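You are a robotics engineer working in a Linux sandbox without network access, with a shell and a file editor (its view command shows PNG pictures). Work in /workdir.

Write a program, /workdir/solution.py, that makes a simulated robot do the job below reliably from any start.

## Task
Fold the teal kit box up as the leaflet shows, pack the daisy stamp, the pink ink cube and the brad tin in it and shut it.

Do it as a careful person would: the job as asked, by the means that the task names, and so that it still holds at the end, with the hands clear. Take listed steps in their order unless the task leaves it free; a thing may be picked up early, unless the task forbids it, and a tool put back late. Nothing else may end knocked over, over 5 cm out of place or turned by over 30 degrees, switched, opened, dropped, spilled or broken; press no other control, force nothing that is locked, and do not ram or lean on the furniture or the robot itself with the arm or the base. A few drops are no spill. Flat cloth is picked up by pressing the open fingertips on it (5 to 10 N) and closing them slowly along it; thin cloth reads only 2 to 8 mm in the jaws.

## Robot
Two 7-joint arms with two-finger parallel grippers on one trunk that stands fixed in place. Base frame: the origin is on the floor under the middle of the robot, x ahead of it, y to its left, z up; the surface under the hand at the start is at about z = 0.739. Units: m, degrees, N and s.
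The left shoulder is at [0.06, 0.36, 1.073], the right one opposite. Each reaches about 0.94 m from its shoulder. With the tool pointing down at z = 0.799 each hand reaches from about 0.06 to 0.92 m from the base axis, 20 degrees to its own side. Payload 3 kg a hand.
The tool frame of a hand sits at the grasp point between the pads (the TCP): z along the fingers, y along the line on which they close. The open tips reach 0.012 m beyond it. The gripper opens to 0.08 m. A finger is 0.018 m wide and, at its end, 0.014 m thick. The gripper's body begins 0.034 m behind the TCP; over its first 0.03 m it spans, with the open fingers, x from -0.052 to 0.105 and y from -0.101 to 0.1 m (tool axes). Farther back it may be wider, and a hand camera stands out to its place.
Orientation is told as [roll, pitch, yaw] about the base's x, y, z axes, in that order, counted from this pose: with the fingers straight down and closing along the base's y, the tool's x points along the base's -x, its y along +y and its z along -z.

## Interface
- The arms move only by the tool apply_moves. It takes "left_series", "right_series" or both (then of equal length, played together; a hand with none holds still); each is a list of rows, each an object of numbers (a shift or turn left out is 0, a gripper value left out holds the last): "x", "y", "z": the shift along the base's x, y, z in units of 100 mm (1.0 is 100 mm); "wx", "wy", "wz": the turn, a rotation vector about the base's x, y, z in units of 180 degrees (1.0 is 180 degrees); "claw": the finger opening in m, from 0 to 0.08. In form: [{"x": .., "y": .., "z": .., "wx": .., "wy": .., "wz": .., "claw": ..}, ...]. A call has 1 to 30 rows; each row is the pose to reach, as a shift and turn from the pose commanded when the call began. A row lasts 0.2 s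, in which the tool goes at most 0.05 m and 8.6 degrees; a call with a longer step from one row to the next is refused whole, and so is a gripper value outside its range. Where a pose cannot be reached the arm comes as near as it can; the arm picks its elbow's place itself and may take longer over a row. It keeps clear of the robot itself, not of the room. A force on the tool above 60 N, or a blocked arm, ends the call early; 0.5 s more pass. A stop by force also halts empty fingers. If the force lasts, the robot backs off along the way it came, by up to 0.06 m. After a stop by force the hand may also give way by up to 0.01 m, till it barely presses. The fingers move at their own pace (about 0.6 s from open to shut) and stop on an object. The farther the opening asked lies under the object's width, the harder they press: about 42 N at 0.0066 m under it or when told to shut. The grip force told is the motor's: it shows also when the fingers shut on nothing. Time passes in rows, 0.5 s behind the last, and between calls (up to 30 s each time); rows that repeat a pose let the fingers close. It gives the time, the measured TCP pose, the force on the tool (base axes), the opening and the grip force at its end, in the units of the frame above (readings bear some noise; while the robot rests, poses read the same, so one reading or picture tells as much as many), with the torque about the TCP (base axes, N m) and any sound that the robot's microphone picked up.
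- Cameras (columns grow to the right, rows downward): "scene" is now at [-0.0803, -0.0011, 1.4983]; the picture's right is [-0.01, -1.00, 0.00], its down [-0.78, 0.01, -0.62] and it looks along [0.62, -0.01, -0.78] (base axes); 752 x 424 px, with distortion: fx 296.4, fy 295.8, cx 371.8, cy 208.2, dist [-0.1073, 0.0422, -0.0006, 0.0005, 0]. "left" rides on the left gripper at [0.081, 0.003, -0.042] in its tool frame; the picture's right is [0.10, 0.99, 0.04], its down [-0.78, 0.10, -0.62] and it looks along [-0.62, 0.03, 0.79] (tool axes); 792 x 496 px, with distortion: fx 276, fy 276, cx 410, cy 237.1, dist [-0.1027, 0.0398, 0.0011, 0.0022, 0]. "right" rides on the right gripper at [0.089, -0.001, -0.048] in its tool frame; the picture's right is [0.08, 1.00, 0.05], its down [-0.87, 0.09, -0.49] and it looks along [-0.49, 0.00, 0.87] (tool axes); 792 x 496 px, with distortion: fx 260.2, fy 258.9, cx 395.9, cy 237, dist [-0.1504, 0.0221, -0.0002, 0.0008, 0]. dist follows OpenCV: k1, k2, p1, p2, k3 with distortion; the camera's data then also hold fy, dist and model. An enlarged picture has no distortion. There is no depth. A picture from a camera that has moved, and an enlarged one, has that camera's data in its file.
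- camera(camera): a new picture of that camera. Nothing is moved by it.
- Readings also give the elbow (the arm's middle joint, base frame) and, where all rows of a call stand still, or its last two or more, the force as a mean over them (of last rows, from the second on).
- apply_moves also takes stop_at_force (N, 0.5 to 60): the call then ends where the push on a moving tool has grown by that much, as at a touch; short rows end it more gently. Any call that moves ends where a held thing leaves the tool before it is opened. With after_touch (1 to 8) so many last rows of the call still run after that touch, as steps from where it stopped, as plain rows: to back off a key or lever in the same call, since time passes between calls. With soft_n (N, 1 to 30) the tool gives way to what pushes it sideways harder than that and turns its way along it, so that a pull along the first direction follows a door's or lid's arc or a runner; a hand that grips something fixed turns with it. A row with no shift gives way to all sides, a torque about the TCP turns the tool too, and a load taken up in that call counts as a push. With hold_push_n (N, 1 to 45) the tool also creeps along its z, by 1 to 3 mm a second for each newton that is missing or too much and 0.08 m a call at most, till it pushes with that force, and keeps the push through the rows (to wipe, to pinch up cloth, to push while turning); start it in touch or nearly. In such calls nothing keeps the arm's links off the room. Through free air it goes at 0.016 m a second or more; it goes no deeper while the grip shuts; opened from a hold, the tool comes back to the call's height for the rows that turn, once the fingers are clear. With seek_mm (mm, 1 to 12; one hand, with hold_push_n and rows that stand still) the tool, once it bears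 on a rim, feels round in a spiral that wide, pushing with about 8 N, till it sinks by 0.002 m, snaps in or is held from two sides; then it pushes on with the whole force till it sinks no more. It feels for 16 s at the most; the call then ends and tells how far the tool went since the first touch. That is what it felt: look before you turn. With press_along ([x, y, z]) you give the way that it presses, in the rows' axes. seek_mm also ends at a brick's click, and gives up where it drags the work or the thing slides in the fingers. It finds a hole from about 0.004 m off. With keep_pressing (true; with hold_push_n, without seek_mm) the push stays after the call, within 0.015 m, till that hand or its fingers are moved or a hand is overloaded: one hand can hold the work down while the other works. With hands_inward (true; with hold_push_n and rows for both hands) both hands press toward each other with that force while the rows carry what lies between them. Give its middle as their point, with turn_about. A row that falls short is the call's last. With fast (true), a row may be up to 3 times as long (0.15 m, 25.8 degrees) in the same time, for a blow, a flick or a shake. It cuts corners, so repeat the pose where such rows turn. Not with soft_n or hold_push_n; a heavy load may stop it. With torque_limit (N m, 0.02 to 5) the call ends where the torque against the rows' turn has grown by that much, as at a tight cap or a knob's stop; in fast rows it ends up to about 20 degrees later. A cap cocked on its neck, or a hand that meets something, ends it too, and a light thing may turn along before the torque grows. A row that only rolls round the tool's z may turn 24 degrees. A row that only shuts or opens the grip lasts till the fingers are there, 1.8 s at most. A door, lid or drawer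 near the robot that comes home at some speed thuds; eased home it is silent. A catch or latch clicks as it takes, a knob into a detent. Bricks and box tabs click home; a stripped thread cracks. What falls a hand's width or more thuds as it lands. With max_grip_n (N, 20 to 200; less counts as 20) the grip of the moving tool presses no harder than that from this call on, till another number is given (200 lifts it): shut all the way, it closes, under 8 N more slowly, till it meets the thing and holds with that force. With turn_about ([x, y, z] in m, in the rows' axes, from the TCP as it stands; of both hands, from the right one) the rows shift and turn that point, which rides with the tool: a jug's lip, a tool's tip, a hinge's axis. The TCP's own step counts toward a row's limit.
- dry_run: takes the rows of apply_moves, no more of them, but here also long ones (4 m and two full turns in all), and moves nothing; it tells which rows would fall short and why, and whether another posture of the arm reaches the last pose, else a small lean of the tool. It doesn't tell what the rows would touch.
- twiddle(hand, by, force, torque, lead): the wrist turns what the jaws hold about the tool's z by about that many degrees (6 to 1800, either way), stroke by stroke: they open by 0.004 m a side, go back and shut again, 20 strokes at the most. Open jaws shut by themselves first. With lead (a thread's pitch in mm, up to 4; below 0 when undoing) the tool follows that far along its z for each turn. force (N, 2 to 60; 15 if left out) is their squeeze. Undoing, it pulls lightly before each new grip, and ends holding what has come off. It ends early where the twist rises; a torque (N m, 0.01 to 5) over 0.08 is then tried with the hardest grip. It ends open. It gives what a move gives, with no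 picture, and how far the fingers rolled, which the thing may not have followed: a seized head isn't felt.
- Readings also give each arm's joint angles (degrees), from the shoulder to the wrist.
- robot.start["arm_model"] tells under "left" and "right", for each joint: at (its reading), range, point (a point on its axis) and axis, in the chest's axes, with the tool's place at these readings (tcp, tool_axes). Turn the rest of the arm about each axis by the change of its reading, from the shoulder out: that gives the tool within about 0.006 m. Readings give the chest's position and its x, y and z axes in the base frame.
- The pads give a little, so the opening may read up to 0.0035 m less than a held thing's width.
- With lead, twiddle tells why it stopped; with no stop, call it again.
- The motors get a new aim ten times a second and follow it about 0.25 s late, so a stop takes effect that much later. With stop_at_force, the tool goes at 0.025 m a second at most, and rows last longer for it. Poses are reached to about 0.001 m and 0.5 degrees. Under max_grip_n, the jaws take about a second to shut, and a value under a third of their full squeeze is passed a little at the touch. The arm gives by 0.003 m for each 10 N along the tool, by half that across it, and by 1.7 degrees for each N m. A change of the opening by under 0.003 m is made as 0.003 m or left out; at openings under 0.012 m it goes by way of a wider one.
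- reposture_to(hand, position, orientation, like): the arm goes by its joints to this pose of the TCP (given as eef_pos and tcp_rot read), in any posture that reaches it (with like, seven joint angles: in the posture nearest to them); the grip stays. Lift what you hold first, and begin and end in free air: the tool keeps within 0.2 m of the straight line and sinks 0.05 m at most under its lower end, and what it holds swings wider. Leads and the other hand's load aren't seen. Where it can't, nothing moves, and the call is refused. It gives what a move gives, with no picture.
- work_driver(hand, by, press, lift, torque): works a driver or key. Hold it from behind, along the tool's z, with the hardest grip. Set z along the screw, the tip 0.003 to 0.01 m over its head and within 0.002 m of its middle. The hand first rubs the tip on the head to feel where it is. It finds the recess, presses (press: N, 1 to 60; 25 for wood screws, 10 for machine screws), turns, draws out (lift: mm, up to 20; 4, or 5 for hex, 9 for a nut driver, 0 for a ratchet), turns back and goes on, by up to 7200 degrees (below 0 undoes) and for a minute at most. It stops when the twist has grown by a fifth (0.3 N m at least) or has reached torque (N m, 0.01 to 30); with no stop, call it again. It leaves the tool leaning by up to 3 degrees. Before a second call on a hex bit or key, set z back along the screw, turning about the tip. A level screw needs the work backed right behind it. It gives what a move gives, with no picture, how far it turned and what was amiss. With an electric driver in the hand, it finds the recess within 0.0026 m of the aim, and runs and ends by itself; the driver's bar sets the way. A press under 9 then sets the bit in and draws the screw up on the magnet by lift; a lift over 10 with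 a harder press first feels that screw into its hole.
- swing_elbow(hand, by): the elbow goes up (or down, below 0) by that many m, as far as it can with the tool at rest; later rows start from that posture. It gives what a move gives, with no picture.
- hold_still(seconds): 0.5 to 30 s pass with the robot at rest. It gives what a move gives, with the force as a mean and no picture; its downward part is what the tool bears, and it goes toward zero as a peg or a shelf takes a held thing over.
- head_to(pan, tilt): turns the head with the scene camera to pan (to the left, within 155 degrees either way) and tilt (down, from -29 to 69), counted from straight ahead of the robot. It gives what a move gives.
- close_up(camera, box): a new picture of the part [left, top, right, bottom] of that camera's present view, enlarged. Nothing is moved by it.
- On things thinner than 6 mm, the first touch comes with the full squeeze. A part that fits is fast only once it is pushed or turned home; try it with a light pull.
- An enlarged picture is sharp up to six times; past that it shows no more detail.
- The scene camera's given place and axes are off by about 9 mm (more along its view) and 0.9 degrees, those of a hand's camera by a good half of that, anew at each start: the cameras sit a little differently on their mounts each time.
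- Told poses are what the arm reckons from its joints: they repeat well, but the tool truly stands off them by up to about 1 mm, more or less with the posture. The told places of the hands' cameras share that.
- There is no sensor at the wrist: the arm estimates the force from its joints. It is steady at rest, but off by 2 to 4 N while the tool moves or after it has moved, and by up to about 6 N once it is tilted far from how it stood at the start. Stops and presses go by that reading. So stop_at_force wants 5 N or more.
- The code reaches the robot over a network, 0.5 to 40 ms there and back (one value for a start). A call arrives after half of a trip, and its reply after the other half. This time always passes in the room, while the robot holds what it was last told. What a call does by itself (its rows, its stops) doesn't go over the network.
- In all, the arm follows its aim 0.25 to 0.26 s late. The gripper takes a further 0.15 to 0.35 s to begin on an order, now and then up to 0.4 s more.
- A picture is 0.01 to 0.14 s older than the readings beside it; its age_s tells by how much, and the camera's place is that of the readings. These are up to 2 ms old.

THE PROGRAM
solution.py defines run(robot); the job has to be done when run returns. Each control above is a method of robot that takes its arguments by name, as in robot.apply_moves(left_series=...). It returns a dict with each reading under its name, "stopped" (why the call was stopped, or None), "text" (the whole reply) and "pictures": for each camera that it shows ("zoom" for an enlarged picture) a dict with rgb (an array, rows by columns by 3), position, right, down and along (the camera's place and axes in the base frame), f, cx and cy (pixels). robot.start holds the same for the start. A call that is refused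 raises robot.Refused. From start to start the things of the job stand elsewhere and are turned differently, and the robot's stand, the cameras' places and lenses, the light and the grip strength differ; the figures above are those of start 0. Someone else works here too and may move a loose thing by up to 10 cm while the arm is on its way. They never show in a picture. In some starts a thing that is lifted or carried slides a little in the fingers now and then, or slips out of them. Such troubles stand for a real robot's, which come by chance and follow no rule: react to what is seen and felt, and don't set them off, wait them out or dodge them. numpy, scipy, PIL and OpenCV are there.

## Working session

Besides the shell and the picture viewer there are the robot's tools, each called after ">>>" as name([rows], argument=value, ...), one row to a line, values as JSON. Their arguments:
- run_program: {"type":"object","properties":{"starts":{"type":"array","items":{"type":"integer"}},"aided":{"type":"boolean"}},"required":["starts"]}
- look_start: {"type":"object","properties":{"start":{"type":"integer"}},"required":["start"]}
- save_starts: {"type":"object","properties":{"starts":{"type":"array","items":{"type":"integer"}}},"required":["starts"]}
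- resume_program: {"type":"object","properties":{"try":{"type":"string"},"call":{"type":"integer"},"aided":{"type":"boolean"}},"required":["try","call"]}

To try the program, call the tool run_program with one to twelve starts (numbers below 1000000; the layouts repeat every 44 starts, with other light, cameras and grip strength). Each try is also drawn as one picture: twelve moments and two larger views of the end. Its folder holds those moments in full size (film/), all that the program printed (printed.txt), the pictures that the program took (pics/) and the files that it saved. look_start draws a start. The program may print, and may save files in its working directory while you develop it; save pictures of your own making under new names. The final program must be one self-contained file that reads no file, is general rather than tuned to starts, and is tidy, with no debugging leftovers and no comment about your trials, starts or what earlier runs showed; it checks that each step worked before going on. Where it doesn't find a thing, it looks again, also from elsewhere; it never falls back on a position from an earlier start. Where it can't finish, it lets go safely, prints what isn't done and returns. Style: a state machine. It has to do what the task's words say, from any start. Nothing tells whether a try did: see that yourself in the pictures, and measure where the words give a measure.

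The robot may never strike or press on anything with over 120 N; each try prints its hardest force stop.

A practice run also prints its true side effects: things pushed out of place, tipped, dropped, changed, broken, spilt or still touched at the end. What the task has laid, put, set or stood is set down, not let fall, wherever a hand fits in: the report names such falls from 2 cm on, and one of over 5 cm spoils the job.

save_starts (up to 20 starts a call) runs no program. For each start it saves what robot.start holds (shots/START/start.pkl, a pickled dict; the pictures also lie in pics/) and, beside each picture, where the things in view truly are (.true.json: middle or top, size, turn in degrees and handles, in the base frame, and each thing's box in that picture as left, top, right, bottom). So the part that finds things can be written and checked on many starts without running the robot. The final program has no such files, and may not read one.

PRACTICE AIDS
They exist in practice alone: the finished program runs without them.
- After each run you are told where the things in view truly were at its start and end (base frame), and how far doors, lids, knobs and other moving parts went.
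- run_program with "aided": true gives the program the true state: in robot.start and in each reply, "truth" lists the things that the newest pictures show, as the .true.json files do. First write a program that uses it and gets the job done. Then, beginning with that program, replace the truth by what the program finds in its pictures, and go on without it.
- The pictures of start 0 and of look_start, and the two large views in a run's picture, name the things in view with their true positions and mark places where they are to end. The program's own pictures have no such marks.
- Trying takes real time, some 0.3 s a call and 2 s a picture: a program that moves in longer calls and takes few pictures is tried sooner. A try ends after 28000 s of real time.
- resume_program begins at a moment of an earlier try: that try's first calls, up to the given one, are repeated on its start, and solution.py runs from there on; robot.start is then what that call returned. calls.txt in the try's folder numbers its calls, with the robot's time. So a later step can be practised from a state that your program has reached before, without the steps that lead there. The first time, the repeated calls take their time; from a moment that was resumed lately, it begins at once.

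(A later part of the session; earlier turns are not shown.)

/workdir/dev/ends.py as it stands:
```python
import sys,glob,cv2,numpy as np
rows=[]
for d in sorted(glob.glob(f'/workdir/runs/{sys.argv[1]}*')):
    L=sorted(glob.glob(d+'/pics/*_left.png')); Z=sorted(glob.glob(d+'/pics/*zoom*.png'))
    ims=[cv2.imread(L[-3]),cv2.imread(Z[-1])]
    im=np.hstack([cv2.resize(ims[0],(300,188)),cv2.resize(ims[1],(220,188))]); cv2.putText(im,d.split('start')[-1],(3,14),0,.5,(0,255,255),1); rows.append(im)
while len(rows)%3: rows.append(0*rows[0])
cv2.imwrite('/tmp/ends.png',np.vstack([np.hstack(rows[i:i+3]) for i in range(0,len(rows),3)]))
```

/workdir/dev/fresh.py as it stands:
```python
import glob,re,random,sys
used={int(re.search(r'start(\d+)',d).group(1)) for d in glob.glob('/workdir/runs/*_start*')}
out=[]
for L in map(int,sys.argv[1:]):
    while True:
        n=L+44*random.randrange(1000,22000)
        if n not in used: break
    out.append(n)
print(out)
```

>>> run_program(starts=[665500,823549,531962,685875,899857,563919,951120,693325,626314,142802,842677,750285])

```text
start 665500: the program ran to its end; ended at 1050 s after 566 calls; force stops 0; side effects: none; picture: runs/080_start665500/film.png
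truly, at the start (base frame, m): teal kit box middle [0.492, -0.189, 0.741], turned -45.0 degrees; daisy stamp middle [0.675, 0.104, 0.755], turned -36.0 degrees; teal kit box inside top [0.494, -0.188, 0.742], turned -45.0 degrees; pink ink cube middle [0.612, 0.163, 0.754], turned -105.0 degrees; brad tin middle [0.527, 0.157, 0.755], turned -147.0 degrees; teal kit box right side middle [0.571, -0.267, 0.741], turned to 0.0 degrees (shut 90.0, open 0.0); teal kit box front wall middle [0.424, -0.257, 0.741], turned to -0.0 degrees (shut 90.0, open 0.0); teal kit box back wall middle [0.56, -0.121, 0.741], turned to -0.0 degrees (shut 90.0, open 0.0); teal kit box wall top middle [0.405, -0.277, 0.741], turned to -0.0 degrees (shut 90.0, open 0.0); teal kit box right front ear middle [0.502, -0.336, 0.741], turned to -0.0 degrees (shut 90.0, open 0.0); teal kit box right back ear middle [0.638, -0.199, 0.741], turned to 0.0 degrees (shut 90.0, open 0.0); teal kit box left side middle [0.414, -0.11, 0.741], turned to -0.0 degrees (shut 90.0, open 0.0); teal kit box inner wall middle [0.385, -0.296, 0.741], turned to -0.0 degrees (shut 90.0, open 0.0); teal kit box left front ear middle [0.345, -0.18, 0.741], turned to -0.0 degrees (shut 90.0, open 0.0); teal kit box left back ear middle [0.481, -0.043, 0.741], turned to 0.0 degrees (shut 90.0, open 0.0); teal kit box lid middle [0.624, -0.056, 0.741], turned to 0.0 degrees (shut 90.0, open 0.0)
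truly, at the end (base frame, m): teal kit box middle [0.474, -0.073, 0.741], turned 179.0 degrees; teal kit box back wall middle [0.473, -0.146, 0.765], turned to 87.4 degrees (shut 90.0, open 0.0); kit goods board middle [0.607, 0.15, 0.742], turned -114.0 degrees; teal kit box lid middle [0.474, -0.08, 0.789], turned to 93.2 degrees (shut 90.0, open 0.0)
truly, parts that move: teal kit box right side turns from 90 (shut) to 0 (open) degrees: 0 at the start, 0 to 137.2 on the way, 89.3 at the end; teal kit box front wall turns from 90 (shut) to 0 (open) degrees: -0 at the start, -0.8 to 90.6 on the way, 89.4 at the end; teal kit box back wall turns from 90 (shut) to 0 (open) degrees: -0 at the start, -1.9 to 90.5 on the way, 87.4 at the end; teal kit box wall top turns from 90 (shut) to 0 (open) degrees: -0 at the start, -0 to 97.8 on the way, 88.5 at the end; teal kit box right front ear turns from 90 (shut) to 0 (open) degrees: -0 at the start, -5.5 to 147.3 on the way, 89.6 at the end; teal kit box right back ear turns from 90 (shut) to 0 (open) degrees: 0 at the start, -5.4 to 145.7 on the way, 89.4 at the end; teal kit box left side turns from 90 (shut) to 0 (open) degrees: -0 at the start, -0 to 136.7 on the way, 89.3 at the end; teal kit box inner wall turns from 90 (shut) to 0 (open) degrees: -0 at the start, -0.4 to 109.5 on the way, 90.7 at the end
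The box is folded, packed and shut.

start 823549: the program ran to its end; ended at 1056 s after 558 calls; force stops 0; side effects: none; picture: runs/080_start823549/film.png
truly, at the start (base frame, m): teal kit box middle [0.563, -0.174, 0.743], turned -166.0 degrees; daisy stamp middle [0.57, 0.102, 0.758], turned 1.0 degrees; teal kit box inside top [0.563, -0.176, 0.745], turned -166.0 degrees; pink ink cube middle [0.657, 0.096, 0.758], turned -163.0 degrees; brad tin middle [0.735, 0.064, 0.757], turned 142.0 degrees; teal kit box right lid wing middle [0.513, -0.384, 0.743], turned to 0.0 degrees (shut 90.0, open 0.0); teal kit box right back ear middle [0.479, -0.295, 0.743], turned to 0.0 degrees (shut 90.0, open 0.0); teal kit box lid middle [0.61, -0.356, 0.743], turned to 0.0 degrees (shut 90.0, open 0.0); teal kit box back wall middle [0.587, -0.267, 0.743], turned to -0.0 degrees (shut 90.0, open 0.0); teal kit box lid flap middle [0.631, -0.439, 0.743], turned to 0.0 degrees (shut 90.0, open 0.0); teal kit box right side middle [0.455, -0.202, 0.743], turned to 0.0 degrees (shut 90.0, open 0.0); teal kit box left lid wing middle [0.708, -0.334, 0.743], turned to 0.0 degrees (shut 90.0, open 0.0); kit goods board middle [0.653, 0.083, 0.745], turned 72.0 degrees; teal kit box left back ear middle [0.694, -0.239, 0.743], turned to 0.0 degrees (shut 90.0, open 0.0); teal kit box left side middle [0.671, -0.147, 0.743], turned to -0.0 degrees (shut 90.0, open 0.0); teal kit box inner wall middle [0.525, -0.027, 0.743], turned to -0.0 degrees (shut 90.0, open 0.0)
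truly, at the end (base frame, m): teal kit box middle [0.476, -0.091, 0.743], turned -180.0 degrees; teal kit box back wall middle [0.477, -0.163, 0.768], turned to 87.5 degrees (shut 90.0, open 0.0); teal kit box lid middle [0.477, -0.098, 0.791], turned to 93.6 degrees (shut 90.0, open 0.0); teal kit box left lid wing middle [0.559, -0.094, 0.772], turned to 88.3 degrees (shut 90.0, open 0.0); teal kit box right lid wing middle [0.394, -0.096, 0.772], turned to 88.5 degrees (shut 90.0, open 0.0); teal kit box left side middle [0.563, -0.09, 0.768], turned to 89.6 degrees (shut 90.0, open 0.0); teal kit box right side middle [0.39, -0.091, 0.768], turned to 89.6 degrees (shut 90.0, open 0.0)
truly, parts that move: teal kit box right lid wing turns from 90 (shut) to 0 (open) degrees: 0 at the start, 0 to 150.5 on the way, 88.5 at the end; teal kit box right back ear turns from 90 (shut) to 0 (open) degrees: 0 at the start, -0.8 to 148.2 on the way, 89.4 at the end; teal kit box lid turns from 90 (shut) to 0 (open) degrees: 0 at the start, -0.3 to 93.6 on the way, 93.6 at the end; teal kit box back wall turns from 90 (shut) to 0 (open) degrees: -0 at the start, -0.8 to 90.5 on the way, 87.5 at the end; teal kit box lid flap turns from 90 (shut) to 0 (open) degrees: 0 at the start, 0 to 104.3 on the way, 86.1 at the end; teal kit box right side turns from 90 (shut) to 0 (open) degrees: 0 at the start, 0 to 134.6 on the way, 89.6 at the end; teal kit box left lid wing turns from 90 (shut) to 0 (open) degrees: 0 at the start, 0 to 150.1 on the way, 88.3 at the end; teal kit box left back ear turns from 90 (shut) to 0 (open) degrees: 0 at the start, -4 to 146.8 on the way, 89.4 at the end
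The box is folded, packed and shut.

start 531962: the program ran to its end; ended at 1130 s after 605 calls; force stops 0; side effects: none; picture: runs/080_start531962/film.png
truly, at the start (base frame, m): teal kit box middle [0.532, -0.173, 0.741], turned 151.0 degrees; daisy stamp middle [0.659, 0.216, 0.756], turned -145.0 degrees; teal kit box inside top [0.531, -0.174, 0.743], turned 151.0 degrees; pink ink cube middle [0.6, 0.183, 0.756], turned 133.0 degrees; brad tin middle [0.521, 0.157, 0.756], turned 111.0 degrees; teal kit box left front ear middle [0.676, -0.142, 0.741], turned to -0.0 degrees (shut 90.0, open 0.0); teal kit box left side middle [0.629, -0.227, 0.741], turned to -0.0 degrees (shut 90.0, open 0.0); teal kit box front wall middle [0.579, -0.089, 0.741], turned to -0.0 degrees (shut 90.0, open 0.0); teal kit box wall top middle [0.592, -0.064, 0.741], turned to -0.0 degrees (shut 90.0, open 0.0); teal kit box inner wall middle [0.606, -0.04, 0.741], turned to -0.0 degrees (shut 90.0, open 0.0); teal kit box left back ear middle [0.582, -0.31, 0.741], turned to 0.0 degrees (shut 90.0, open 0.0); teal kit box back wall middle [0.485, -0.257, 0.741], turned to -0.0 degrees (shut 90.0, open 0.0); teal kit box right front ear middle [0.482, -0.033, 0.741], turned to -0.0 degrees (shut 90.0, open 0.0); teal kit box right side middle [0.435, -0.118, 0.741], turned to 0.0 degrees (shut 90.0, open 0.0); kit goods board middle [0.601, 0.195, 0.743], turned -62.0 degrees; teal kit box right back ear middle [0.388, -0.202, 0.741], turned to 0.0 degrees (shut 90.0, open 0.0)
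truly, at the end (base frame, m): teal kit box middle [0.476, -0.075, 0.741], turned -180.0 degrees; teal kit box back wall middle [0.476, -0.148, 0.766], turned to 87.5 degrees (shut 90.0, open 0.0); kit goods board middle [0.601, 0.195, 0.743], turned -62.0 degrees; teal kit box lid middle [0.476, -0.082, 0.789], turned to 93.5 degrees (shut 90.0, open 0.0)
truly, parts that move: teal kit box left front ear turns from 90 (shut) to 0 (open) degrees: -0 at the start, -5 to 147.4 on the way, 89.6 at the end; teal kit box left side turns from 90 (shut) to 0 (open) degrees: -0 at the start, -0 to 137 on the way, 89.8 at the end; teal kit box front wall turns from 90 (shut) to 0 (open) degrees: -0 at the start, -0.9 to 90.6 on the way, 89.5 at the end; teal kit box wall top turns from 90 (shut) to 0 (open) degrees: -0 at the start, -0 to 97.9 on the way, 94.5 at the end; teal kit box inner wall turns from 90 (shut) to 0 (open) degrees: -0 at the start, -0.1 to 108.5 on the way, 84.7 at the end; teal kit box left back ear turns from 90 (shut) to 0 (open) degrees: 0 at the start, -5 to 146.8 on the way, 89.4 at the end; teal kit box back wall turns from 90 (shut) to 0 (open) degrees: -0 at the start, -0.7 to 90.5 on the way, 87.5 at the end; teal kit box right front ear turns from 90 (shut) to 0 (open) degrees: -0 at the start, -4.3 to 147.4 on the way, 89.6 at the end
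The box is folded, packed and shut.

start 685875: the program ran to its end; ended at 1070 s after 571 calls; force stops 0; side effects: none; picture: runs/080_start685875/film.png
truly, at the start (base frame, m): teal kit box middle [0.408, -0.039, 0.736], turned -101.0 degrees; daisy stamp middle [0.484, 0.209, 0.75], turned 141.0 degrees; teal kit box inside top [0.409, -0.039, 0.737], turned -101.0 degrees; pink ink cube middle [0.419, 0.167, 0.75], turned -2.0 degrees; brad tin middle [0.354, 0.161, 0.749], turned 139.0 degrees; kit box leaflet middle [0.878, -0.18, 0.867], turned -89.0 degrees; teal kit box lid flap middle [0.677, -0.09, 0.736], turned to 0.0 degrees (shut 90.0, open 0.0); teal kit box right lid wing middle [0.576, -0.173, 0.736], turned to 0.0 degrees (shut 90.0, open 0.0); teal kit box lid middle [0.592, -0.074, 0.736], turned to 0.0 degrees (shut 90.0, open 0.0); teal kit box left lid wing middle [0.613, 0.024, 0.736], turned to 0.0 degrees (shut 90.0, open 0.0); teal kit box right back ear middle [0.481, -0.166, 0.736], turned to 0.0 degrees (shut 90.0, open 0.0); teal kit box back wall middle [0.502, -0.057, 0.736], turned to -0.0 degrees (shut 90.0, open 0.0); kit goods board middle [0.417, 0.187, 0.737], turned -80.0 degrees; teal kit box left back ear middle [0.523, 0.052, 0.736], turned to 0.0 degrees (shut 90.0, open 0.0); teal kit box right side middle [0.387, -0.148, 0.736], turned to 0.0 degrees (shut 90.0, open 0.0)
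truly, at the end (base frame, m): teal kit box middle [0.475, -0.09, 0.736], turned 180.0 degrees; teal kit box back wall middle [0.475, -0.163, 0.76], turned to 87.5 degrees (shut 90.0, open 0.0); kit goods board middle [0.417, 0.187, 0.737], turned -80.0 degrees; teal kit box lid middle [0.475, -0.097, 0.784], turned to 93.4 degrees (shut 90.0, open 0.0); teal kit box left lid wing middle [0.558, -0.095, 0.765], turned to 88.0 degrees (shut 90.0, open 0.0); teal kit box right lid wing middle [0.393, -0.095, 0.765], turned to 88.2 degrees (shut 90.0, open 0.0); teal kit box left side middle [0.562, -0.09, 0.76], turned to 89.4 degrees (shut 90.0, open 0.0); teal kit box right side middle [0.388, -0.09, 0.76], turned to 89.4 degrees (shut 90.0, open 0.0)
truly, parts that move: teal kit box lid flap turns from 90 (shut) to 0 (open) degrees: 0 at the start, 0 to 103.7 on the way, 86.3 at the end; teal kit box right lid wing turns from 90 (shut) to 0 (open) degrees: 0 at the start, 0 to 151 on the way, 88.2 at the end; teal kit box lid turns from 90 (shut) to 0 (open) degrees: 0 at the start, -0.2 to 93.4 on the way, 93.4 at the end; teal kit box left lid wing turns from 90 (shut) to 0 (open) degrees: 0 at the start, 0 to 150.3 on the way, 88 at the end; teal kit box right back ear turns from 90 (shut) to 0 (open) degrees: 0 at the start, -2.9 to 147.8 on the way, 89.4 at the end; teal kit box back wall turns from 90 (shut) to 0 (open) degrees: -0 at the start, -0.5 to 90.5 on the way, 87.5 at the end; teal kit box left back ear turns from 90 (shut) to 0 (open) degrees: 0 at the start, -5.9 to 146.4 on the way, 89.4 at the end; teal kit box right side turns from 90 (shut) to 0 (open) degrees: 0 at the start, 0 to 135.9 on the way, 89.4 at the end
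The box is folded, packed and shut.

start 899857: the program ran to its end; ended at 1118 s after 584 calls; force stops 0; side effects: none; picture: runs/080_start899857/film.png
truly, at the start (base frame, m): teal kit box middle [0.458, -0.205, 0.748], turned -173.0 degrees; daisy stamp middle [0.615, 0.137, 0.763], turned 74.0 degrees; teal kit box inside top [0.458, -0.207, 0.75], turned -173.0 degrees; pink ink cube middle [0.579, 0.069, 0.763], turned -53.0 degrees; brad tin middle [0.599, -0.017, 0.762], turned -140.0 degrees; kit goods board middle [0.598, 0.072, 0.75], turned -4.0 degrees; teal kit box inner wall middle [0.438, -0.055, 0.748], turned to -0.0 degrees (shut 90.0, open 0.0); teal kit box back wall middle [0.47, -0.3, 0.748], turned to -0.0 degrees (shut 90.0, open 0.0); teal kit box left back ear middle [0.58, -0.286, 0.748], turned to 0.0 degrees (shut 90.0, open 0.0); teal kit box left side middle [0.568, -0.191, 0.748], turned to -0.0 degrees (shut 90.0, open 0.0); teal kit box wall top middle [0.442, -0.082, 0.748], turned to -0.0 degrees (shut 90.0, open 0.0); teal kit box left front ear middle [0.555, -0.094, 0.748], turned to -0.0 degrees (shut 90.0, open 0.0); teal kit box lid middle [0.481, -0.391, 0.748], turned to 0.0 degrees (shut 90.0, open 0.0); teal kit box left lid wing middle [0.581, -0.381, 0.748], turned to 0.0 degrees (shut 90.0, open 0.0); teal kit box front wall middle [0.445, -0.109, 0.748], turned to -0.0 degrees (shut 90.0, open 0.0); teal kit box right back ear middle [0.36, -0.314, 0.748], turned to 0.0 degrees (shut 90.0, open 0.0)
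truly, at the end (base frame, m): teal kit box middle [0.473, -0.149, 0.748], turned -180.0 degrees; teal kit box back wall middle [0.474, -0.222, 0.773], turned to 87.4 degrees (shut 90.0, open 0.0); teal kit box lid middle [0.473, -0.156, 0.797], turned to 93.0 degrees (shut 90.0, open 0.0); teal kit box left lid wing middle [0.556, -0.153, 0.778], turned to 88.7 degrees (shut 90.0, open 0.0); teal kit box right lid wing middle [0.391, -0.154, 0.778], turned to 88.4 degrees (shut 90.0, open 0.0); teal kit box left side middle [0.56, -0.149, 0.773], turned to 89.5 degrees (shut 90.0, open 0.0); teal kit box right side middle [0.387, -0.149, 0.773], turned to 89.5 degrees (shut 90.0, open 0.0); teal kit box wall top middle [0.473, -0.08, 0.797], turned to 92.3 degrees (shut 90.0, open 0.0); teal kit box lid flap middle [0.473, -0.089, 0.776], turned to 86.6 degrees (shut 90.0, open 0.0); teal kit box inner wall middle [0.473, -0.084, 0.773], turned to 86.8 degrees (shut 90.0, open 0.0)
truly, parts that move: teal kit box inner wall turns from 90 (shut) to 0 (open) degrees: -0 at the start, -1.6 to 107.2 on the way, 86.8 at the end; teal kit box back wall turns from 90 (shut) to 0 (open) degrees: -0 at the start, -1.1 to 90.5 on the way, 87.4 at the end; teal kit box left back ear turns from 90 (shut) to 0 (open) degrees: 0 at the start, -1.9 to 146 on the way, 89.4 at the end; teal kit box left side turns from 90 (shut) to 0 (open) degrees: -0 at the start, -0 to 135.3 on the way, 89.5 at the end; teal kit box wall top turns from 90 (shut) to 0 (open) degrees: -0 at the start, -0 to 97.8 on the way, 92.3 at the end; teal kit box left front ear turns from 90 (shut) to 0 (open) degrees: -0 at the start, -1.9 to 146.1 on the way, 89.6 at the end; teal kit box lid turns from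 90 (shut) to 0 (open) degrees: 0 at the start, -1.1 to 93 on the way, 93 at the end; teal kit box left lid wing turns from 90 (shut) to 0 (open) degrees: 0 at the start, 0 to 151.1 on the way, 88.7 at the end
The box is folded, packed and shut.

start 563919: the program ran to its end; ended at 1086 s after 562 calls; force stops 0; side effects: none; picture: runs/080_start563919/film.png
truly, at the start (base frame, m): teal kit box middle [0.429, -0.118, 0.744], turned 162.0 degrees; daisy stamp middle [0.516, 0.13, 0.758], turned 42.0 degrees; teal kit box inside top [0.428, -0.119, 0.746], turned 162.0 degrees; pink ink cube middle [0.42, 0.174, 0.759], turned -28.0 degrees; brad tin middle [0.371, 0.236, 0.757], turned -21.0 degrees; teal kit box left side middle [0.535, -0.152, 0.744], turned to 0.0 degrees (shut 90.0, open 0.0); teal kit box left front ear middle [0.564, -0.059, 0.744], turned to -0.0 degrees (shut 90.0, open 0.0); kit goods board middle [0.438, 0.184, 0.746], turned -123.0 degrees; teal kit box front wall middle [0.458, -0.026, 0.744], turned to -0.0 degrees (shut 90.0, open 0.0); teal kit box left back ear middle [0.505, -0.243, 0.744], turned to 0.0 degrees (shut 90.0, open 0.0); teal kit box wall top middle [0.466, 0.0, 0.744], turned to -0.0 degrees (shut 90.0, open 0.0); teal kit box back wall middle [0.399, -0.21, 0.744], turned to -0.0 degrees (shut 90.0, open 0.0); teal kit box inner wall middle [0.475, 0.027, 0.744], turned to 0.0 degrees (shut 90.0, open 0.0); teal kit box right side middle [0.323, -0.084, 0.744], turned to -0.0 degrees (shut 90.0, open 0.0); teal kit box left lid wing middle [0.467, -0.33, 0.744], turned to 0.0 degrees (shut 90.0, open 0.0); teal kit box right front ear middle [0.352, 0.009, 0.744], turned to -0.0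 degrees (shut 90.0, open 0.0)
truly, at the end (base frame, m): teal kit box middle [0.476, -0.075, 0.744], turned 180.0 degrees; kit goods board middle [0.438, 0.184, 0.746], turned -123.0 degrees; teal kit box back wall middle [0.476, -0.148, 0.769], turned to 87.5 degrees (shut 90.0, open 0.0); teal kit box lid middle [0.476, -0.083, 0.792], turned to 93.4 degrees (shut 90.0, open 0.0)
truly, parts that move: teal kit box left side turns from 90 (shut) to 0 (open) degrees: 0 at the start, 0 to 135.9 on the way, 89.8 at the end; teal kit box left front ear turns from 90 (shut) to 0 (open) degrees: -0 at the start, -2.8 to 148.2 on the way, 89.6 at the end; teal kit box front wall turns from 90 (shut) to 0 (open) degrees: -0 at the start, -0 to 90.6 on the way, 89.4 at the end; teal kit box left back ear turns from 90 (shut) to 0 (open) degrees: 0 at the start, -2.8 to 147.7 on the way, 89.4 at the end; teal kit box wall top turns from 90 (shut) to 0 (open) degrees: -0 at the start, -0 to 98.1 on the way, 94.8 at the end; teal kit box back wall turns from 90 (shut) to 0 (open) degrees: -0 at the start, -1.6 to 90.5 on the way, 87.5 at the end; teal kit box inner wall turns from 90 (shut) to 0 (open) degrees: 0 at the start, 0 to 107.3 on the way, 84.3 at the end; teal kit box right side turns from 90 (shut) to 0 (open) degrees: -0 at the start, -0 to 137 on the way, 89.8 at the end
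The box is folded, packed and shut.

start 951120: the program ran to its end; ended at 1153 s after 607 calls; force stops 0; side effects: none; picture: runs/080_start951120/film.png
truly, at the start (base frame, m): teal kit box middle [0.525, -0.2, 0.749], turned 107.0 degrees; daisy stamp middle [0.528, 0.17, 0.763], turned -19.0 degrees; teal kit box inside top [0.523, -0.201, 0.75], turned 107.0 degrees; pink ink cube middle [0.468, 0.142, 0.762], turned 151.0 degrees; brad tin middle [0.401, 0.128, 0.763], turned 62.0 degrees; teal kit box left front ear middle [0.651, -0.277, 0.749], turned to -0.0 degrees (shut 90.0, open 0.0); teal kit box left side middle [0.558, -0.306, 0.749], turned to -0.0 degrees (shut 90.0, open 0.0); kit goods board middle [0.459, 0.16, 0.75], turned -74.0 degrees; teal kit box front wall middle [0.616, -0.172, 0.749], turned to -0.0 degrees (shut 90.0, open 0.0); teal kit box wall top middle [0.643, -0.163, 0.749], turned to -0.0 degrees (shut 90.0, open 0.0); teal kit box left back ear middle [0.466, -0.335, 0.749], turned to 0.0 degrees (shut 90.0, open 0.0); teal kit box inner wall middle [0.669, -0.155, 0.749], turned to -0.0 degrees (shut 90.0, open 0.0); teal kit box back wall middle [0.433, -0.229, 0.749], turned to -0.0 degrees (shut 90.0, open 0.0); teal kit box right front ear middle [0.585, -0.065, 0.749], turned to -0.0 degrees (shut 90.0, open 0.0); teal kit box right side middle [0.491, -0.094, 0.749], turned to 0.0 degrees (shut 90.0, open 0.0); teal kit box left lid wing middle [0.373, -0.353, 0.749], turned to 0.0 degrees (shut 90.0, open 0.0)
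truly, at the end (base frame, m): teal kit box middle [0.476, -0.075, 0.749], turned -180.0 degrees; teal kit box back wall middle [0.477, -0.148, 0.773], turned to 87.4 degrees (shut 90.0, open 0.0); kit goods board middle [0.459, 0.16, 0.75], turned -74.0 degrees; teal kit box lid middle [0.477, -0.082, 0.797], turned to 93.1 degrees (shut 90.0, open 0.0)
truly, parts that move: teal kit box left front ear turns from 90 (shut) to 0 (open) degrees: -0 at the start, -2.8 to 146 on the way, 89.6 at the end; teal kit box left side turns from 90 (shut) to 0 (open) degrees: -0 at the start, -0 to 135.8 on the way, 89.3 at the end; teal kit box front wall turns from 90 (shut) to 0 (open) degrees: -0 at the start, -1.2 to 90.6 on the way, 89.4 at the end; teal kit box wall top turns from 90 (shut) to 0 (open) degrees: -0 at the start, -0 to 97.9 on the way, 90.7 at the end; teal kit box left back ear turns from 90 (shut) to 0 (open) degrees: 0 at the start, -2.8 to 145.6 on the way, 89.4 at the end; teal kit box inner wall turns from 90 (shut) to 0 (open) degrees: -0 at the start, -1.6 to 108.9 on the way, 88.5 at the end; teal kit box back wall turns from 90 (shut) to 0 (open) degrees: -0 at the start, -1.5 to 90.5 on the way, 87.4 at the end; teal kit box right front ear turns from 90 (shut) to 0 (open) degrees: -0 at the start, -2.8 to 147.3 on the way, 89.6 at the end
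The box is folded, packed and shut.

start 693325: the program ran to its end; ended at 1034 s after 562 calls; force stops 0; side effects: none; picture: runs/080_start693325/film.png
truly, at the start (base frame, m): teal kit box middle [0.505, -0.032, 0.751], turned -88.0 degrees; daisy stamp middle [0.418, 0.217, 0.765], turned -20.0 degrees; teal kit box inside top [0.507, -0.032, 0.752], turned -88.0 degrees; pink ink cube middle [0.412, 0.287, 0.766], turned 36.0 degrees; brad tin middle [0.438, 0.399, 0.765], turned 20.0 degrees; teal kit box left side middle [0.5, 0.079, 0.751], turned to -0.0 degrees (shut 90.0, open 0.0); teal kit box left back ear middle [0.596, 0.083, 0.751], turned to 0.0 degrees (shut 90.0, open 0.0); teal kit box back wall middle [0.601, -0.028, 0.751], turned to -0.0 degrees (shut 90.0, open 0.0); teal kit box left front ear middle [0.403, 0.074, 0.751], turned to -0.0 degrees (shut 90.0, open 0.0); teal kit box front wall middle [0.409, -0.036, 0.751], turned to -0.0 degrees (shut 90.0, open 0.0); teal kit box wall top middle [0.381, -0.038, 0.751], turned to -0.0 degrees (shut 90.0, open 0.0); teal kit box right side middle [0.51, -0.143, 0.751], turned to 0.0 degrees (shut 90.0, open 0.0); teal kit box inner wall middle [0.354, -0.039, 0.751], turned to -0.0 degrees (shut 90.0, open 0.0); teal kit box left lid wing middle [0.691, 0.076, 0.751], turned to 0.0 degrees (shut 90.0, open 0.0); teal kit box lid middle [0.692, -0.025, 0.751], turned to 0.0 degrees (shut 90.0, open 0.0); teal kit box right back ear middle [0.605, -0.139, 0.751], turned to 0.0 degrees (shut 90.0, open 0.0)
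truly, at the end (base frame, m): teal kit box middle [0.474, -0.03, 0.751], turned -180.0 degrees; kit goods board middle [0.423, 0.3, 0.752], turned 165.0 degrees; teal kit box back wall middle [0.475, -0.103, 0.776], turned to 87.4 degrees (shut 90.0, open 0.0)
truly, parts that move: teal kit box left side turns from 90 (shut) to 0 (open) degrees: -0 at the start, -0 to 137.1 on the way, 89.3 at the end; teal kit box left back ear turns from 90 (shut) to 0 (open) degrees: 0 at the start, -5.2 to 146.4 on the way, 89.4 at the end; teal kit box back wall turns from 90 (shut) to 0 (open) degrees: -0 at the start, -6.3 to 90.5 on the way, 87.4 at the end; teal kit box left front ear turns from 90 (shut) to 0 (open) degrees: -0 at the start, -5.2 to 146.6 on the way, 89.6 at the end; teal kit box front wall turns from 90 (shut) to 0 (open) degrees: -0 at the start, -1.1 to 90.6 on the way, 89.4 at the end; teal kit box wall top turns from 90 (shut) to 0 (open) degrees: -0 at the start, -0 to 97.3 on the way, 90.6 at the end; teal kit box right side turns from 90 (shut) to 0 (open) degrees: 0 at the start, 0 to 136.6 on the way, 89.3 at the end; teal kit box inner wall turns from 90 (shut) to 0 (open) degrees: -0 at the start, -1.6 to 107.4 on the way, 88.6 at the end
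The box is folded, packed and shut.

start 626314: the program ran to its end; ended at 1009 s after 536 calls; force stops 0; side effects: none; picture: runs/080_start626314/film.png
truly, at the start (base frame, m): teal kit box middle [0.525, -0.168, 0.749], turned -126.0 degrees; daisy stamp middle [0.422, 0.119, 0.763], turned 0.0 degrees; teal kit box inside top [0.526, -0.169, 0.75], turned -126.0 degrees; pink ink cube middle [0.493, 0.132, 0.764], turned 53.0 degrees; brad tin middle [0.559, 0.184, 0.762], turned 141.0 degrees; teal kit box back wall middle [0.603, -0.224, 0.749], turned to -0.0 degrees (shut 90.0, open 0.0); kit goods board middle [0.501, 0.146, 0.75], turned 108.0 degrees; teal kit box right back ear middle [0.538, -0.314, 0.749], turned to 0.0 degrees (shut 90.0, open 0.0); teal kit box lid middle [0.677, -0.276, 0.749], turned to 0.0 degrees (shut 90.0, open 0.0); teal kit box left back ear middle [0.667, -0.133, 0.749], turned to 0.0 degrees (shut 90.0, open 0.0); teal kit box right side middle [0.46, -0.258, 0.749], turned to 0.0 degrees (shut 90.0, open 0.0); teal kit box left side middle [0.59, -0.077, 0.749], turned to -0.0 degrees (shut 90.0, open 0.0); teal kit box right lid wing middle [0.621, -0.36, 0.749], turned to 0.0 degrees (shut 90.0, open 0.0); teal kit box left lid wing middle [0.738, -0.196, 0.749], turned to 0.0 degrees (shut 90.0, open 0.0); teal kit box front wall middle [0.447, -0.112, 0.749], turned to -0.0 degrees (shut 90.0, open 0.0); teal kit box lid flap middle [0.748, -0.327, 0.749], turned to 0.0 degrees (shut 90.0, open 0.0)
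truly, at the end (base frame, m): teal kit box middle [0.474, -0.104, 0.749], turned 180.0 degrees; teal kit box back wall middle [0.474, -0.176, 0.774], turned to 87.4 degrees (shut 90.0, open 0.0); kit goods board middle [0.501, 0.147, 0.75], turned 108.0 degrees; teal kit box lid middle [0.474, -0.111, 0.797], turned to 93.2 degrees (shut 90.0, open 0.0); teal kit box left lid wing middle [0.557, -0.108, 0.779], turned to 88.4 degrees (shut 90.0, open 0.0); teal kit box right lid wing middle [0.392, -0.108, 0.779], turned to 88.5 degrees (shut 90.0, open 0.0); teal kit box left side middle [0.561, -0.104, 0.774], turned to 89.3 degrees (shut 90.0, open 0.0); teal kit box right side middle [0.387, -0.103, 0.774], turned to 89.3 degrees (shut 90.0, open 0.0)
truly, parts that move: teal kit box back wall turns from 90 (shut) to 0 (open) degrees: -0 at the start, -7.4 to 90.5 on the way, 87.4 at the end; teal kit box right back ear turns from 90 (shut) to 0 (open) degrees: 0 at the start, -2.8 to 146.9 on the way, 89.4 at the end; teal kit box lid turns from 90 (shut) to 0 (open) degrees: 0 at the start, -0.2 to 93.2 on the way, 93.2 at the end; teal kit box left back ear turns from 90 (shut) to 0 (open) degrees: 0 at the start, -4.2 to 147.2 on the way, 89.4 at the end; teal kit box right side turns from 90 (shut) to 0 (open) degrees: 0 at the start, 0 to 135.8 on the way, 89.3 at the end; teal kit box left side turns from 90 (shut) to 0 (open) degrees: -0 at the start, -0 to 136.5 on the way, 89.3 at the end; teal kit box right lid wing turns from 90 (shut) to 0 (open) degrees: 0 at the start, 0 to 150.6 on the way, 88.5 at the end; teal kit box left lid wing turns from 90 (shut) to 0 (open) degrees: 0 at the start, 0 to 150.4 on the way, 88.4 at the end
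The box is folded, packed and shut.

start 142802: the program ran to its end; ended at 1100 s after 586 calls; force stops 0; side effects: none; picture: runs/080_start142802/film.png
truly, at the start (base frame, m): teal kit box middle [0.445, -0.274, 0.742], turned 172.0 degrees; daisy stamp middle [0.298, 0.026, 0.756], turned -104.0 degrees; teal kit box inside top [0.445, -0.276, 0.743], turned 172.0 degrees; pink ink cube middle [0.353, 0.013, 0.755], turned 123.0 degrees; brad tin middle [0.43, -0.041, 0.755], turned -111.0 degrees; teal kit box back wall middle [0.431, -0.369, 0.742], turned to -0.0 degrees (shut 90.0, open 0.0); teal kit box right back ear middle [0.322, -0.353, 0.742], turned to 0.0 degrees (shut 90.0, open 0.0); teal kit box lid middle [0.418, -0.459, 0.742], turned to 0.0 degrees (shut 90.0, open 0.0); teal kit box left back ear middle [0.541, -0.385, 0.742], turned to 0.0 degrees (shut 90.0, open 0.0); teal kit box right side middle [0.335, -0.258, 0.742], turned to 0.0 degrees (shut 90.0, open 0.0); teal kit box left side middle [0.555, -0.29, 0.742], turned to -0.0 degrees (shut 90.0, open 0.0); teal kit box right lid wing middle [0.318, -0.448, 0.742], turned to 0.0 degrees (shut 90.0, open 0.0); teal kit box left lid wing middle [0.517, -0.477, 0.742], turned to 0.0 degrees (shut 90.0, open 0.0); teal kit box front wall middle [0.459, -0.179, 0.742], turned to -0.0 degrees (shut 90.0, open 0.0); teal kit box wall top middle [0.463, -0.151, 0.742], turned to -0.0 degrees (shut 90.0, open 0.0); teal kit box right front ear middle [0.35, -0.161, 0.742], turned to -0.0 degrees (shut 90.0, open 0.0)
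truly, at the end (base frame, m): teal kit box middle [0.492, -0.18, 0.742], turned -180.0 degrees; teal kit box back wall middle [0.492, -0.252, 0.766], turned to 87.5 degrees (shut 90.0, open 0.0); teal kit box lid middle [0.492, -0.187, 0.789], turned to 93.5 degrees (shut 90.0, open 0.0); teal kit box right lid wing middle [0.409, -0.184, 0.771], turned to 88.3 degrees (shut 90.0, open 0.0); teal kit box left lid wing middle [0.574, -0.184, 0.771], turned to 88.7 degrees (shut 90.0, open 0.0); teal kit box right side middle [0.405, -0.18, 0.766], turned to 89.4 degrees (shut 90.0, open 0.0); teal kit box left side middle [0.579, -0.18, 0.766], turned to 89.4 degrees (shut 90.0, open 0.0); teal kit box wall top middle [0.492, -0.111, 0.791], turned to 85.1 degrees (shut 90.0, open 0.0); teal kit box lid flap middle [0.492, -0.119, 0.768], turned to 86.2 degrees (shut 90.0, open 0.0); teal kit box inner wall middle [0.492, -0.115, 0.767], turned to 94.0 degrees (shut 90.0, open 0.0); teal kit box right front ear middle [0.434, -0.111, 0.766], turned to 89.6 degrees (shut 90.0, open 0.0); teal kit box front wall middle [0.492, -0.108, 0.766], turned to 89.4 degrees (shut 90.0, open 0.0)
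truly, parts that move: teal kit box back wall turns from 90 (shut) to 0 (open) degrees: -0 at the start, -1.2 to 90.5 on the way, 87.5 at the end; teal kit box right back ear turns from 90 (shut) to 0 (open) degrees: 0 at the start, -6.4 to 146.8 on the way, 89.4 at the end; teal kit box lid turns from 90 (shut) to 0 (open) degrees: 0 at the start, -0.3 to 93.5 on the way, 93.5 at the end; teal kit box left back ear turns from 90 (shut) to 0 (open) degrees: 0 at the start, -1.8 to 148.5 on the way, 89.4 at the end; teal kit box right side turns from 90 (shut) to 0 (open) degrees: 0 at the start, 0 to 137.7 on the way, 89.4 at the end; teal kit box left side turns from 90 (shut) to 0 (open) degrees: -0 at the start, -0 to 135.2 on the way, 89.4 at the end; teal kit box right lid wing turns from 90 (shut) to 0 (open) degrees: 0 at the start, 0 to 149.9 on the way, 88.3 at the end; teal kit box left lid wing turns from 90 (shut) to 0 (open) degrees: 0 at the start, 0 to 150.6 on the way, 88.7 at the end
The box is folded, packed and shut.

start 842677: the program ran to its end; ended at 1061 s after 578 calls; force stops 0; side effects: none; picture: runs/080_start842677/film.png
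truly, at the start (base frame, m): teal kit box middle [0.53, -0.273, 0.736], turned 128.0 degrees; daisy stamp middle [0.5, 0.05, 0.751], turned 2.0 degrees; teal kit box inside top [0.528, -0.274, 0.738], turned 128.0 degrees; pink ink cube middle [0.602, 0.01, 0.75], turned 9.0 degrees; brad tin middle [0.659, 0.02, 0.75], turned -147.0 degrees; teal kit box back wall middle [0.453, -0.332, 0.736], turned to -0.0 degrees (shut 90.0, open 0.0); teal kit box left side middle [0.597, -0.361, 0.736], turned to -0.0 degrees (shut 90.0, open 0.0); teal kit box left back ear middle [0.521, -0.419, 0.736], turned to 0.0 degrees (shut 90.0, open 0.0); kit goods board middle [0.588, 0.022, 0.738], turned 83.0 degrees; teal kit box right side middle [0.462, -0.185, 0.736], turned to 0.0 degrees (shut 90.0, open 0.0); teal kit box right back ear middle [0.386, -0.243, 0.736], turned to 0.0 degrees (shut 90.0, open 0.0); teal kit box front wall middle [0.606, -0.214, 0.736], turned to -0.0 degrees (shut 90.0, open 0.0); teal kit box lid middle [0.381, -0.387, 0.736], turned to 0.0 degrees (shut 90.0, open 0.0); teal kit box wall top middle [0.628, -0.197, 0.736], turned to -0.0 degrees (shut 90.0, open 0.0); teal kit box left lid wing middle [0.44, -0.469, 0.736], turned to 0.0 degrees (shut 90.0, open 0.0); teal kit box left front ear middle [0.675, -0.302, 0.736], turned to -0.0 degrees (shut 90.0, open 0.0)
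truly, at the end (base frame, m): teal kit box middle [0.479, -0.152, 0.736], turned -180.0 degrees; teal kit box back wall middle [0.479, -0.224, 0.761], turned to 87.4 degrees (shut 90.0, open 0.0); teal kit box lid middle [0.479, -0.159, 0.784], turned to 93.3 degrees (shut 90.0, open 0.0); teal kit box right lid wing middle [0.396, -0.157, 0.766], turned to 88.0 degrees (shut 90.0, open 0.0); teal kit box left lid wing middle [0.561, -0.155, 0.766], turned to 89.1 degrees (shut 90.0, open 0.0); teal kit box right side middle [0.392, -0.152, 0.761], turned to 89.4 degrees (shut 90.0, open 0.0); teal kit box left side middle [0.566, -0.151, 0.761], turned to 89.4 degrees (shut 90.0, open 0.0); teal kit box wall top middle [0.479, -0.083, 0.785], turned to 91.0 degrees (shut 90.0, open 0.0); teal kit box lid flap middle [0.479, -0.091, 0.763], turned to 86.4 degrees (shut 90.0, open 0.0); teal kit box inner wall middle [0.479, -0.087, 0.761], turned to 88.2 degrees (shut 90.0, open 0.0); teal kit box front wall middle [0.479, -0.08, 0.761], turned to 89.4 degrees (shut 90.0, open 0.0); teal kit box right front ear middle [0.421, -0.084, 0.761], turned to 89.6 degrees (shut 90.0, open 0.0)
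truly, parts that move: teal kit box back wall turns from 90 (shut) to 0 (open) degrees: -0 at the start, -5 to 90.5 on the way, 87.4 at the end; teal kit box left side turns from 90 (shut) to 0 (open) degrees: -0 at the start, -0 to 135.7 on the way, 89.4 at the end; teal kit box left back ear turns from 90 (shut) to 0 (open) degrees: 0 at the start, -2.6 to 147.2 on the way, 89.4 at the end; teal kit box right side turns from 90 (shut) to 0 (open) degrees: 0 at the start, 0 to 137.4 on the way, 89.4 at the end; teal kit box right back ear turns from 90 (shut) to 0 (open) degrees: 0 at the start, -6 to 147.7 on the way, 89.4 at the end; teal kit box front wall turns from 90 (shut) to 0 (open) degrees: -0 at the start, -0 to 90.6 on the way, 89.4 at the end; teal kit box lid turns from 90 (shut) to 0 (open) degrees: 0 at the start, -0.2 to 93.3 on the way, 93.3 at the end; teal kit box wall top turns from 90 (shut) to 0 (open) degrees: -0 at the start, -0 to 97.6 on the way, 91 at the end
The box is folded, packed and shut.

start 750285: the program ran to its end; ended at 1057 s after 574 calls; force stops 0; side effects: none; picture: runs/080_start750285/film.png
truly, at the start (base frame, m): teal kit box middle [0.428, -0.019, 0.732], turned -102.0 degrees; daisy stamp middle [0.324, 0.237, 0.746], turned 71.0 degrees; teal kit box inside top [0.43, -0.019, 0.734], turned -102.0 degrees; pink ink cube middle [0.397, 0.221, 0.746], turned 31.0 degrees; brad tin middle [0.479, 0.178, 0.746], turned 108.0 degrees; teal kit box back wall middle [0.522, -0.039, 0.732], turned to -0.0 degrees (shut 90.0, open 0.0); kit goods board middle [0.398, 0.201, 0.734], turned 68.0 degrees; teal kit box lid middle [0.611, -0.058, 0.732], turned to 0.0 degrees (shut 90.0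, open 0.0); teal kit box left back ear middle [0.545, 0.07, 0.732], turned to 0.0 degrees (shut 90.0, open 0.0); teal kit box right back ear middle [0.498, -0.147, 0.732], turned to 0.0 degrees (shut 90.0, open 0.0); teal kit box left lid wing middle [0.636, 0.039, 0.732], turned to 0.0 degrees (shut 90.0, open 0.0); teal kit box right lid wing middle [0.593, -0.157, 0.732], turned to 0.0 degrees (shut 90.0, open 0.0); teal kit box left side middle [0.452, 0.09, 0.732], turned to -0.0 degrees (shut 90.0, open 0.0); teal kit box right side middle [0.405, -0.127, 0.732], turned to 0.0 degrees (shut 90.0, open 0.0); teal kit box lid flap middle [0.696, -0.077, 0.732], turned to 0.0 degrees (shut 90.0, open 0.0); teal kit box front wall middle [0.334, 0.002, 0.732], turned to -0.0 degrees (shut 90.0, open 0.0)
truly, at the end (base frame, m): teal kit box middle [0.476, -0.059, 0.732], turned 180.0 degrees; kit goods board middle [0.398, 0.201, 0.734], turned 68.0 degrees; teal kit box back wall middle [0.475, -0.131, 0.757], turned to 87.4 degrees (shut 90.0, open 0.0); teal kit box lid middle [0.476, -0.066, 0.78], turned to 93.3 degrees (shut 90.0, open 0.0)
truly, parts that move: teal kit box back wall turns from 90 (shut) to 0 (open) degrees: -0 at the start, -0.6 to 90.5 on the way, 87.4 at the end; teal kit box lid turns from 90 (shut) to 0 (open) degrees: 0 at the start, -0.7 to 93.3 on the way, 93.3 at the end; teal kit box left back ear turns from 90 (shut) to 0 (open) degrees: 0 at the start, -2.8 to 148.5 on the way, 89.4 at the end; teal kit box right back ear turns from 90 (shut) to 0 (open) degrees: 0 at the start, -2.5 to 145.5 on the way, 89.4 at the end; teal kit box left lid wing turns from 90 (shut) to 0 (open) degrees: 0 at the start, 0 to 151.8 on the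 way, 89 at the end; teal kit box right lid wing turns from 90 (shut) to 0 (open) degrees: 0 at the start, 0 to 150.9 on the way, 88.5 at the end; teal kit box left side turns from 90 (shut) to 0 (open) degrees: -0 at the start, -0 to 135.8 on the way, 89.3 at the end; teal kit box right side turns from 90 (shut) to 0 (open) degrees: 0 at the start, 0 to 135.6 on the way, 89.3 at the end
The box is folded, packed and shut.
```

```bash
cd /workdir; cmp solution.py bak/solution080.py && echo same; python3 dev/ends.py 080; for d in runs/080_*; do echo "$d: $(cat $d/printed.txt | tr '\n' ' ' | cut -c1-200)"; done
```

```text
same
runs/080_start142802: The box is folded, packed and shut. 
runs/080_start531962: The box is folded, packed and shut. 
runs/080_start563919: The box is folded, packed and shut. 
runs/080_start626314: The box is folded, packed and shut. 
runs/080_start665500: The box is folded, packed and shut. 
runs/080_start685875: The box is folded, packed and shut. 
runs/080_start693325: The box is folded, packed and shut. 
runs/080_start750285: The box is folded, packed and shut. 
runs/080_start823549: The box is folded, packed and shut. 
runs/080_start842677: The box is folded, packed and shut. 
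runs/080_start899857: The box is folded, packed and shut. 
runs/080_start951120: The box is folded, packed and shut. 
```

View /tmp/ends.png

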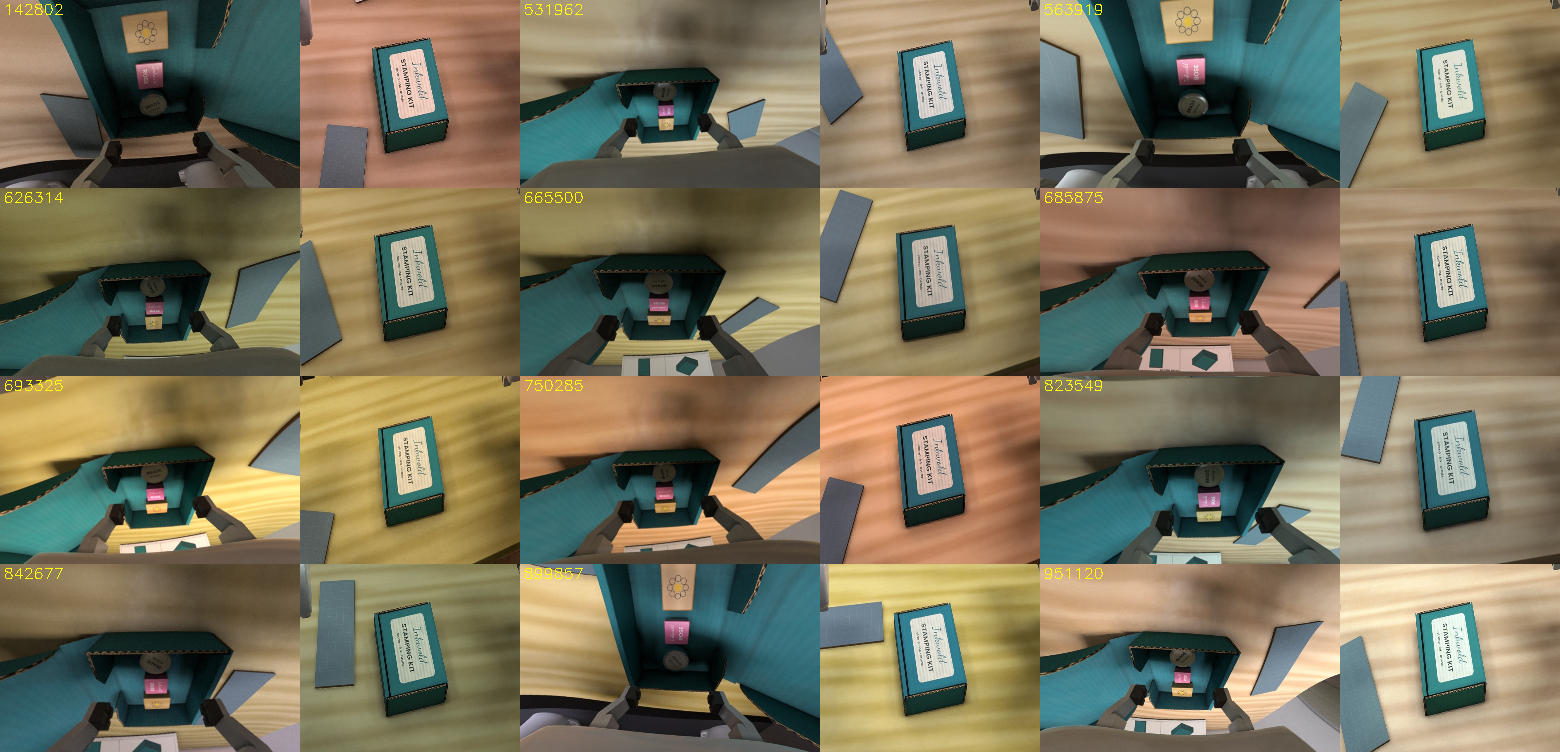

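```bash
cd /workdir; python3 dev/fresh.py 5 9 12 19 21 23 28 32 37 40 43
```

```text
[391913, 99405, 301632, 740231, 173381, 319507, 558696, 854908, 338089, 543176, 802427]
```

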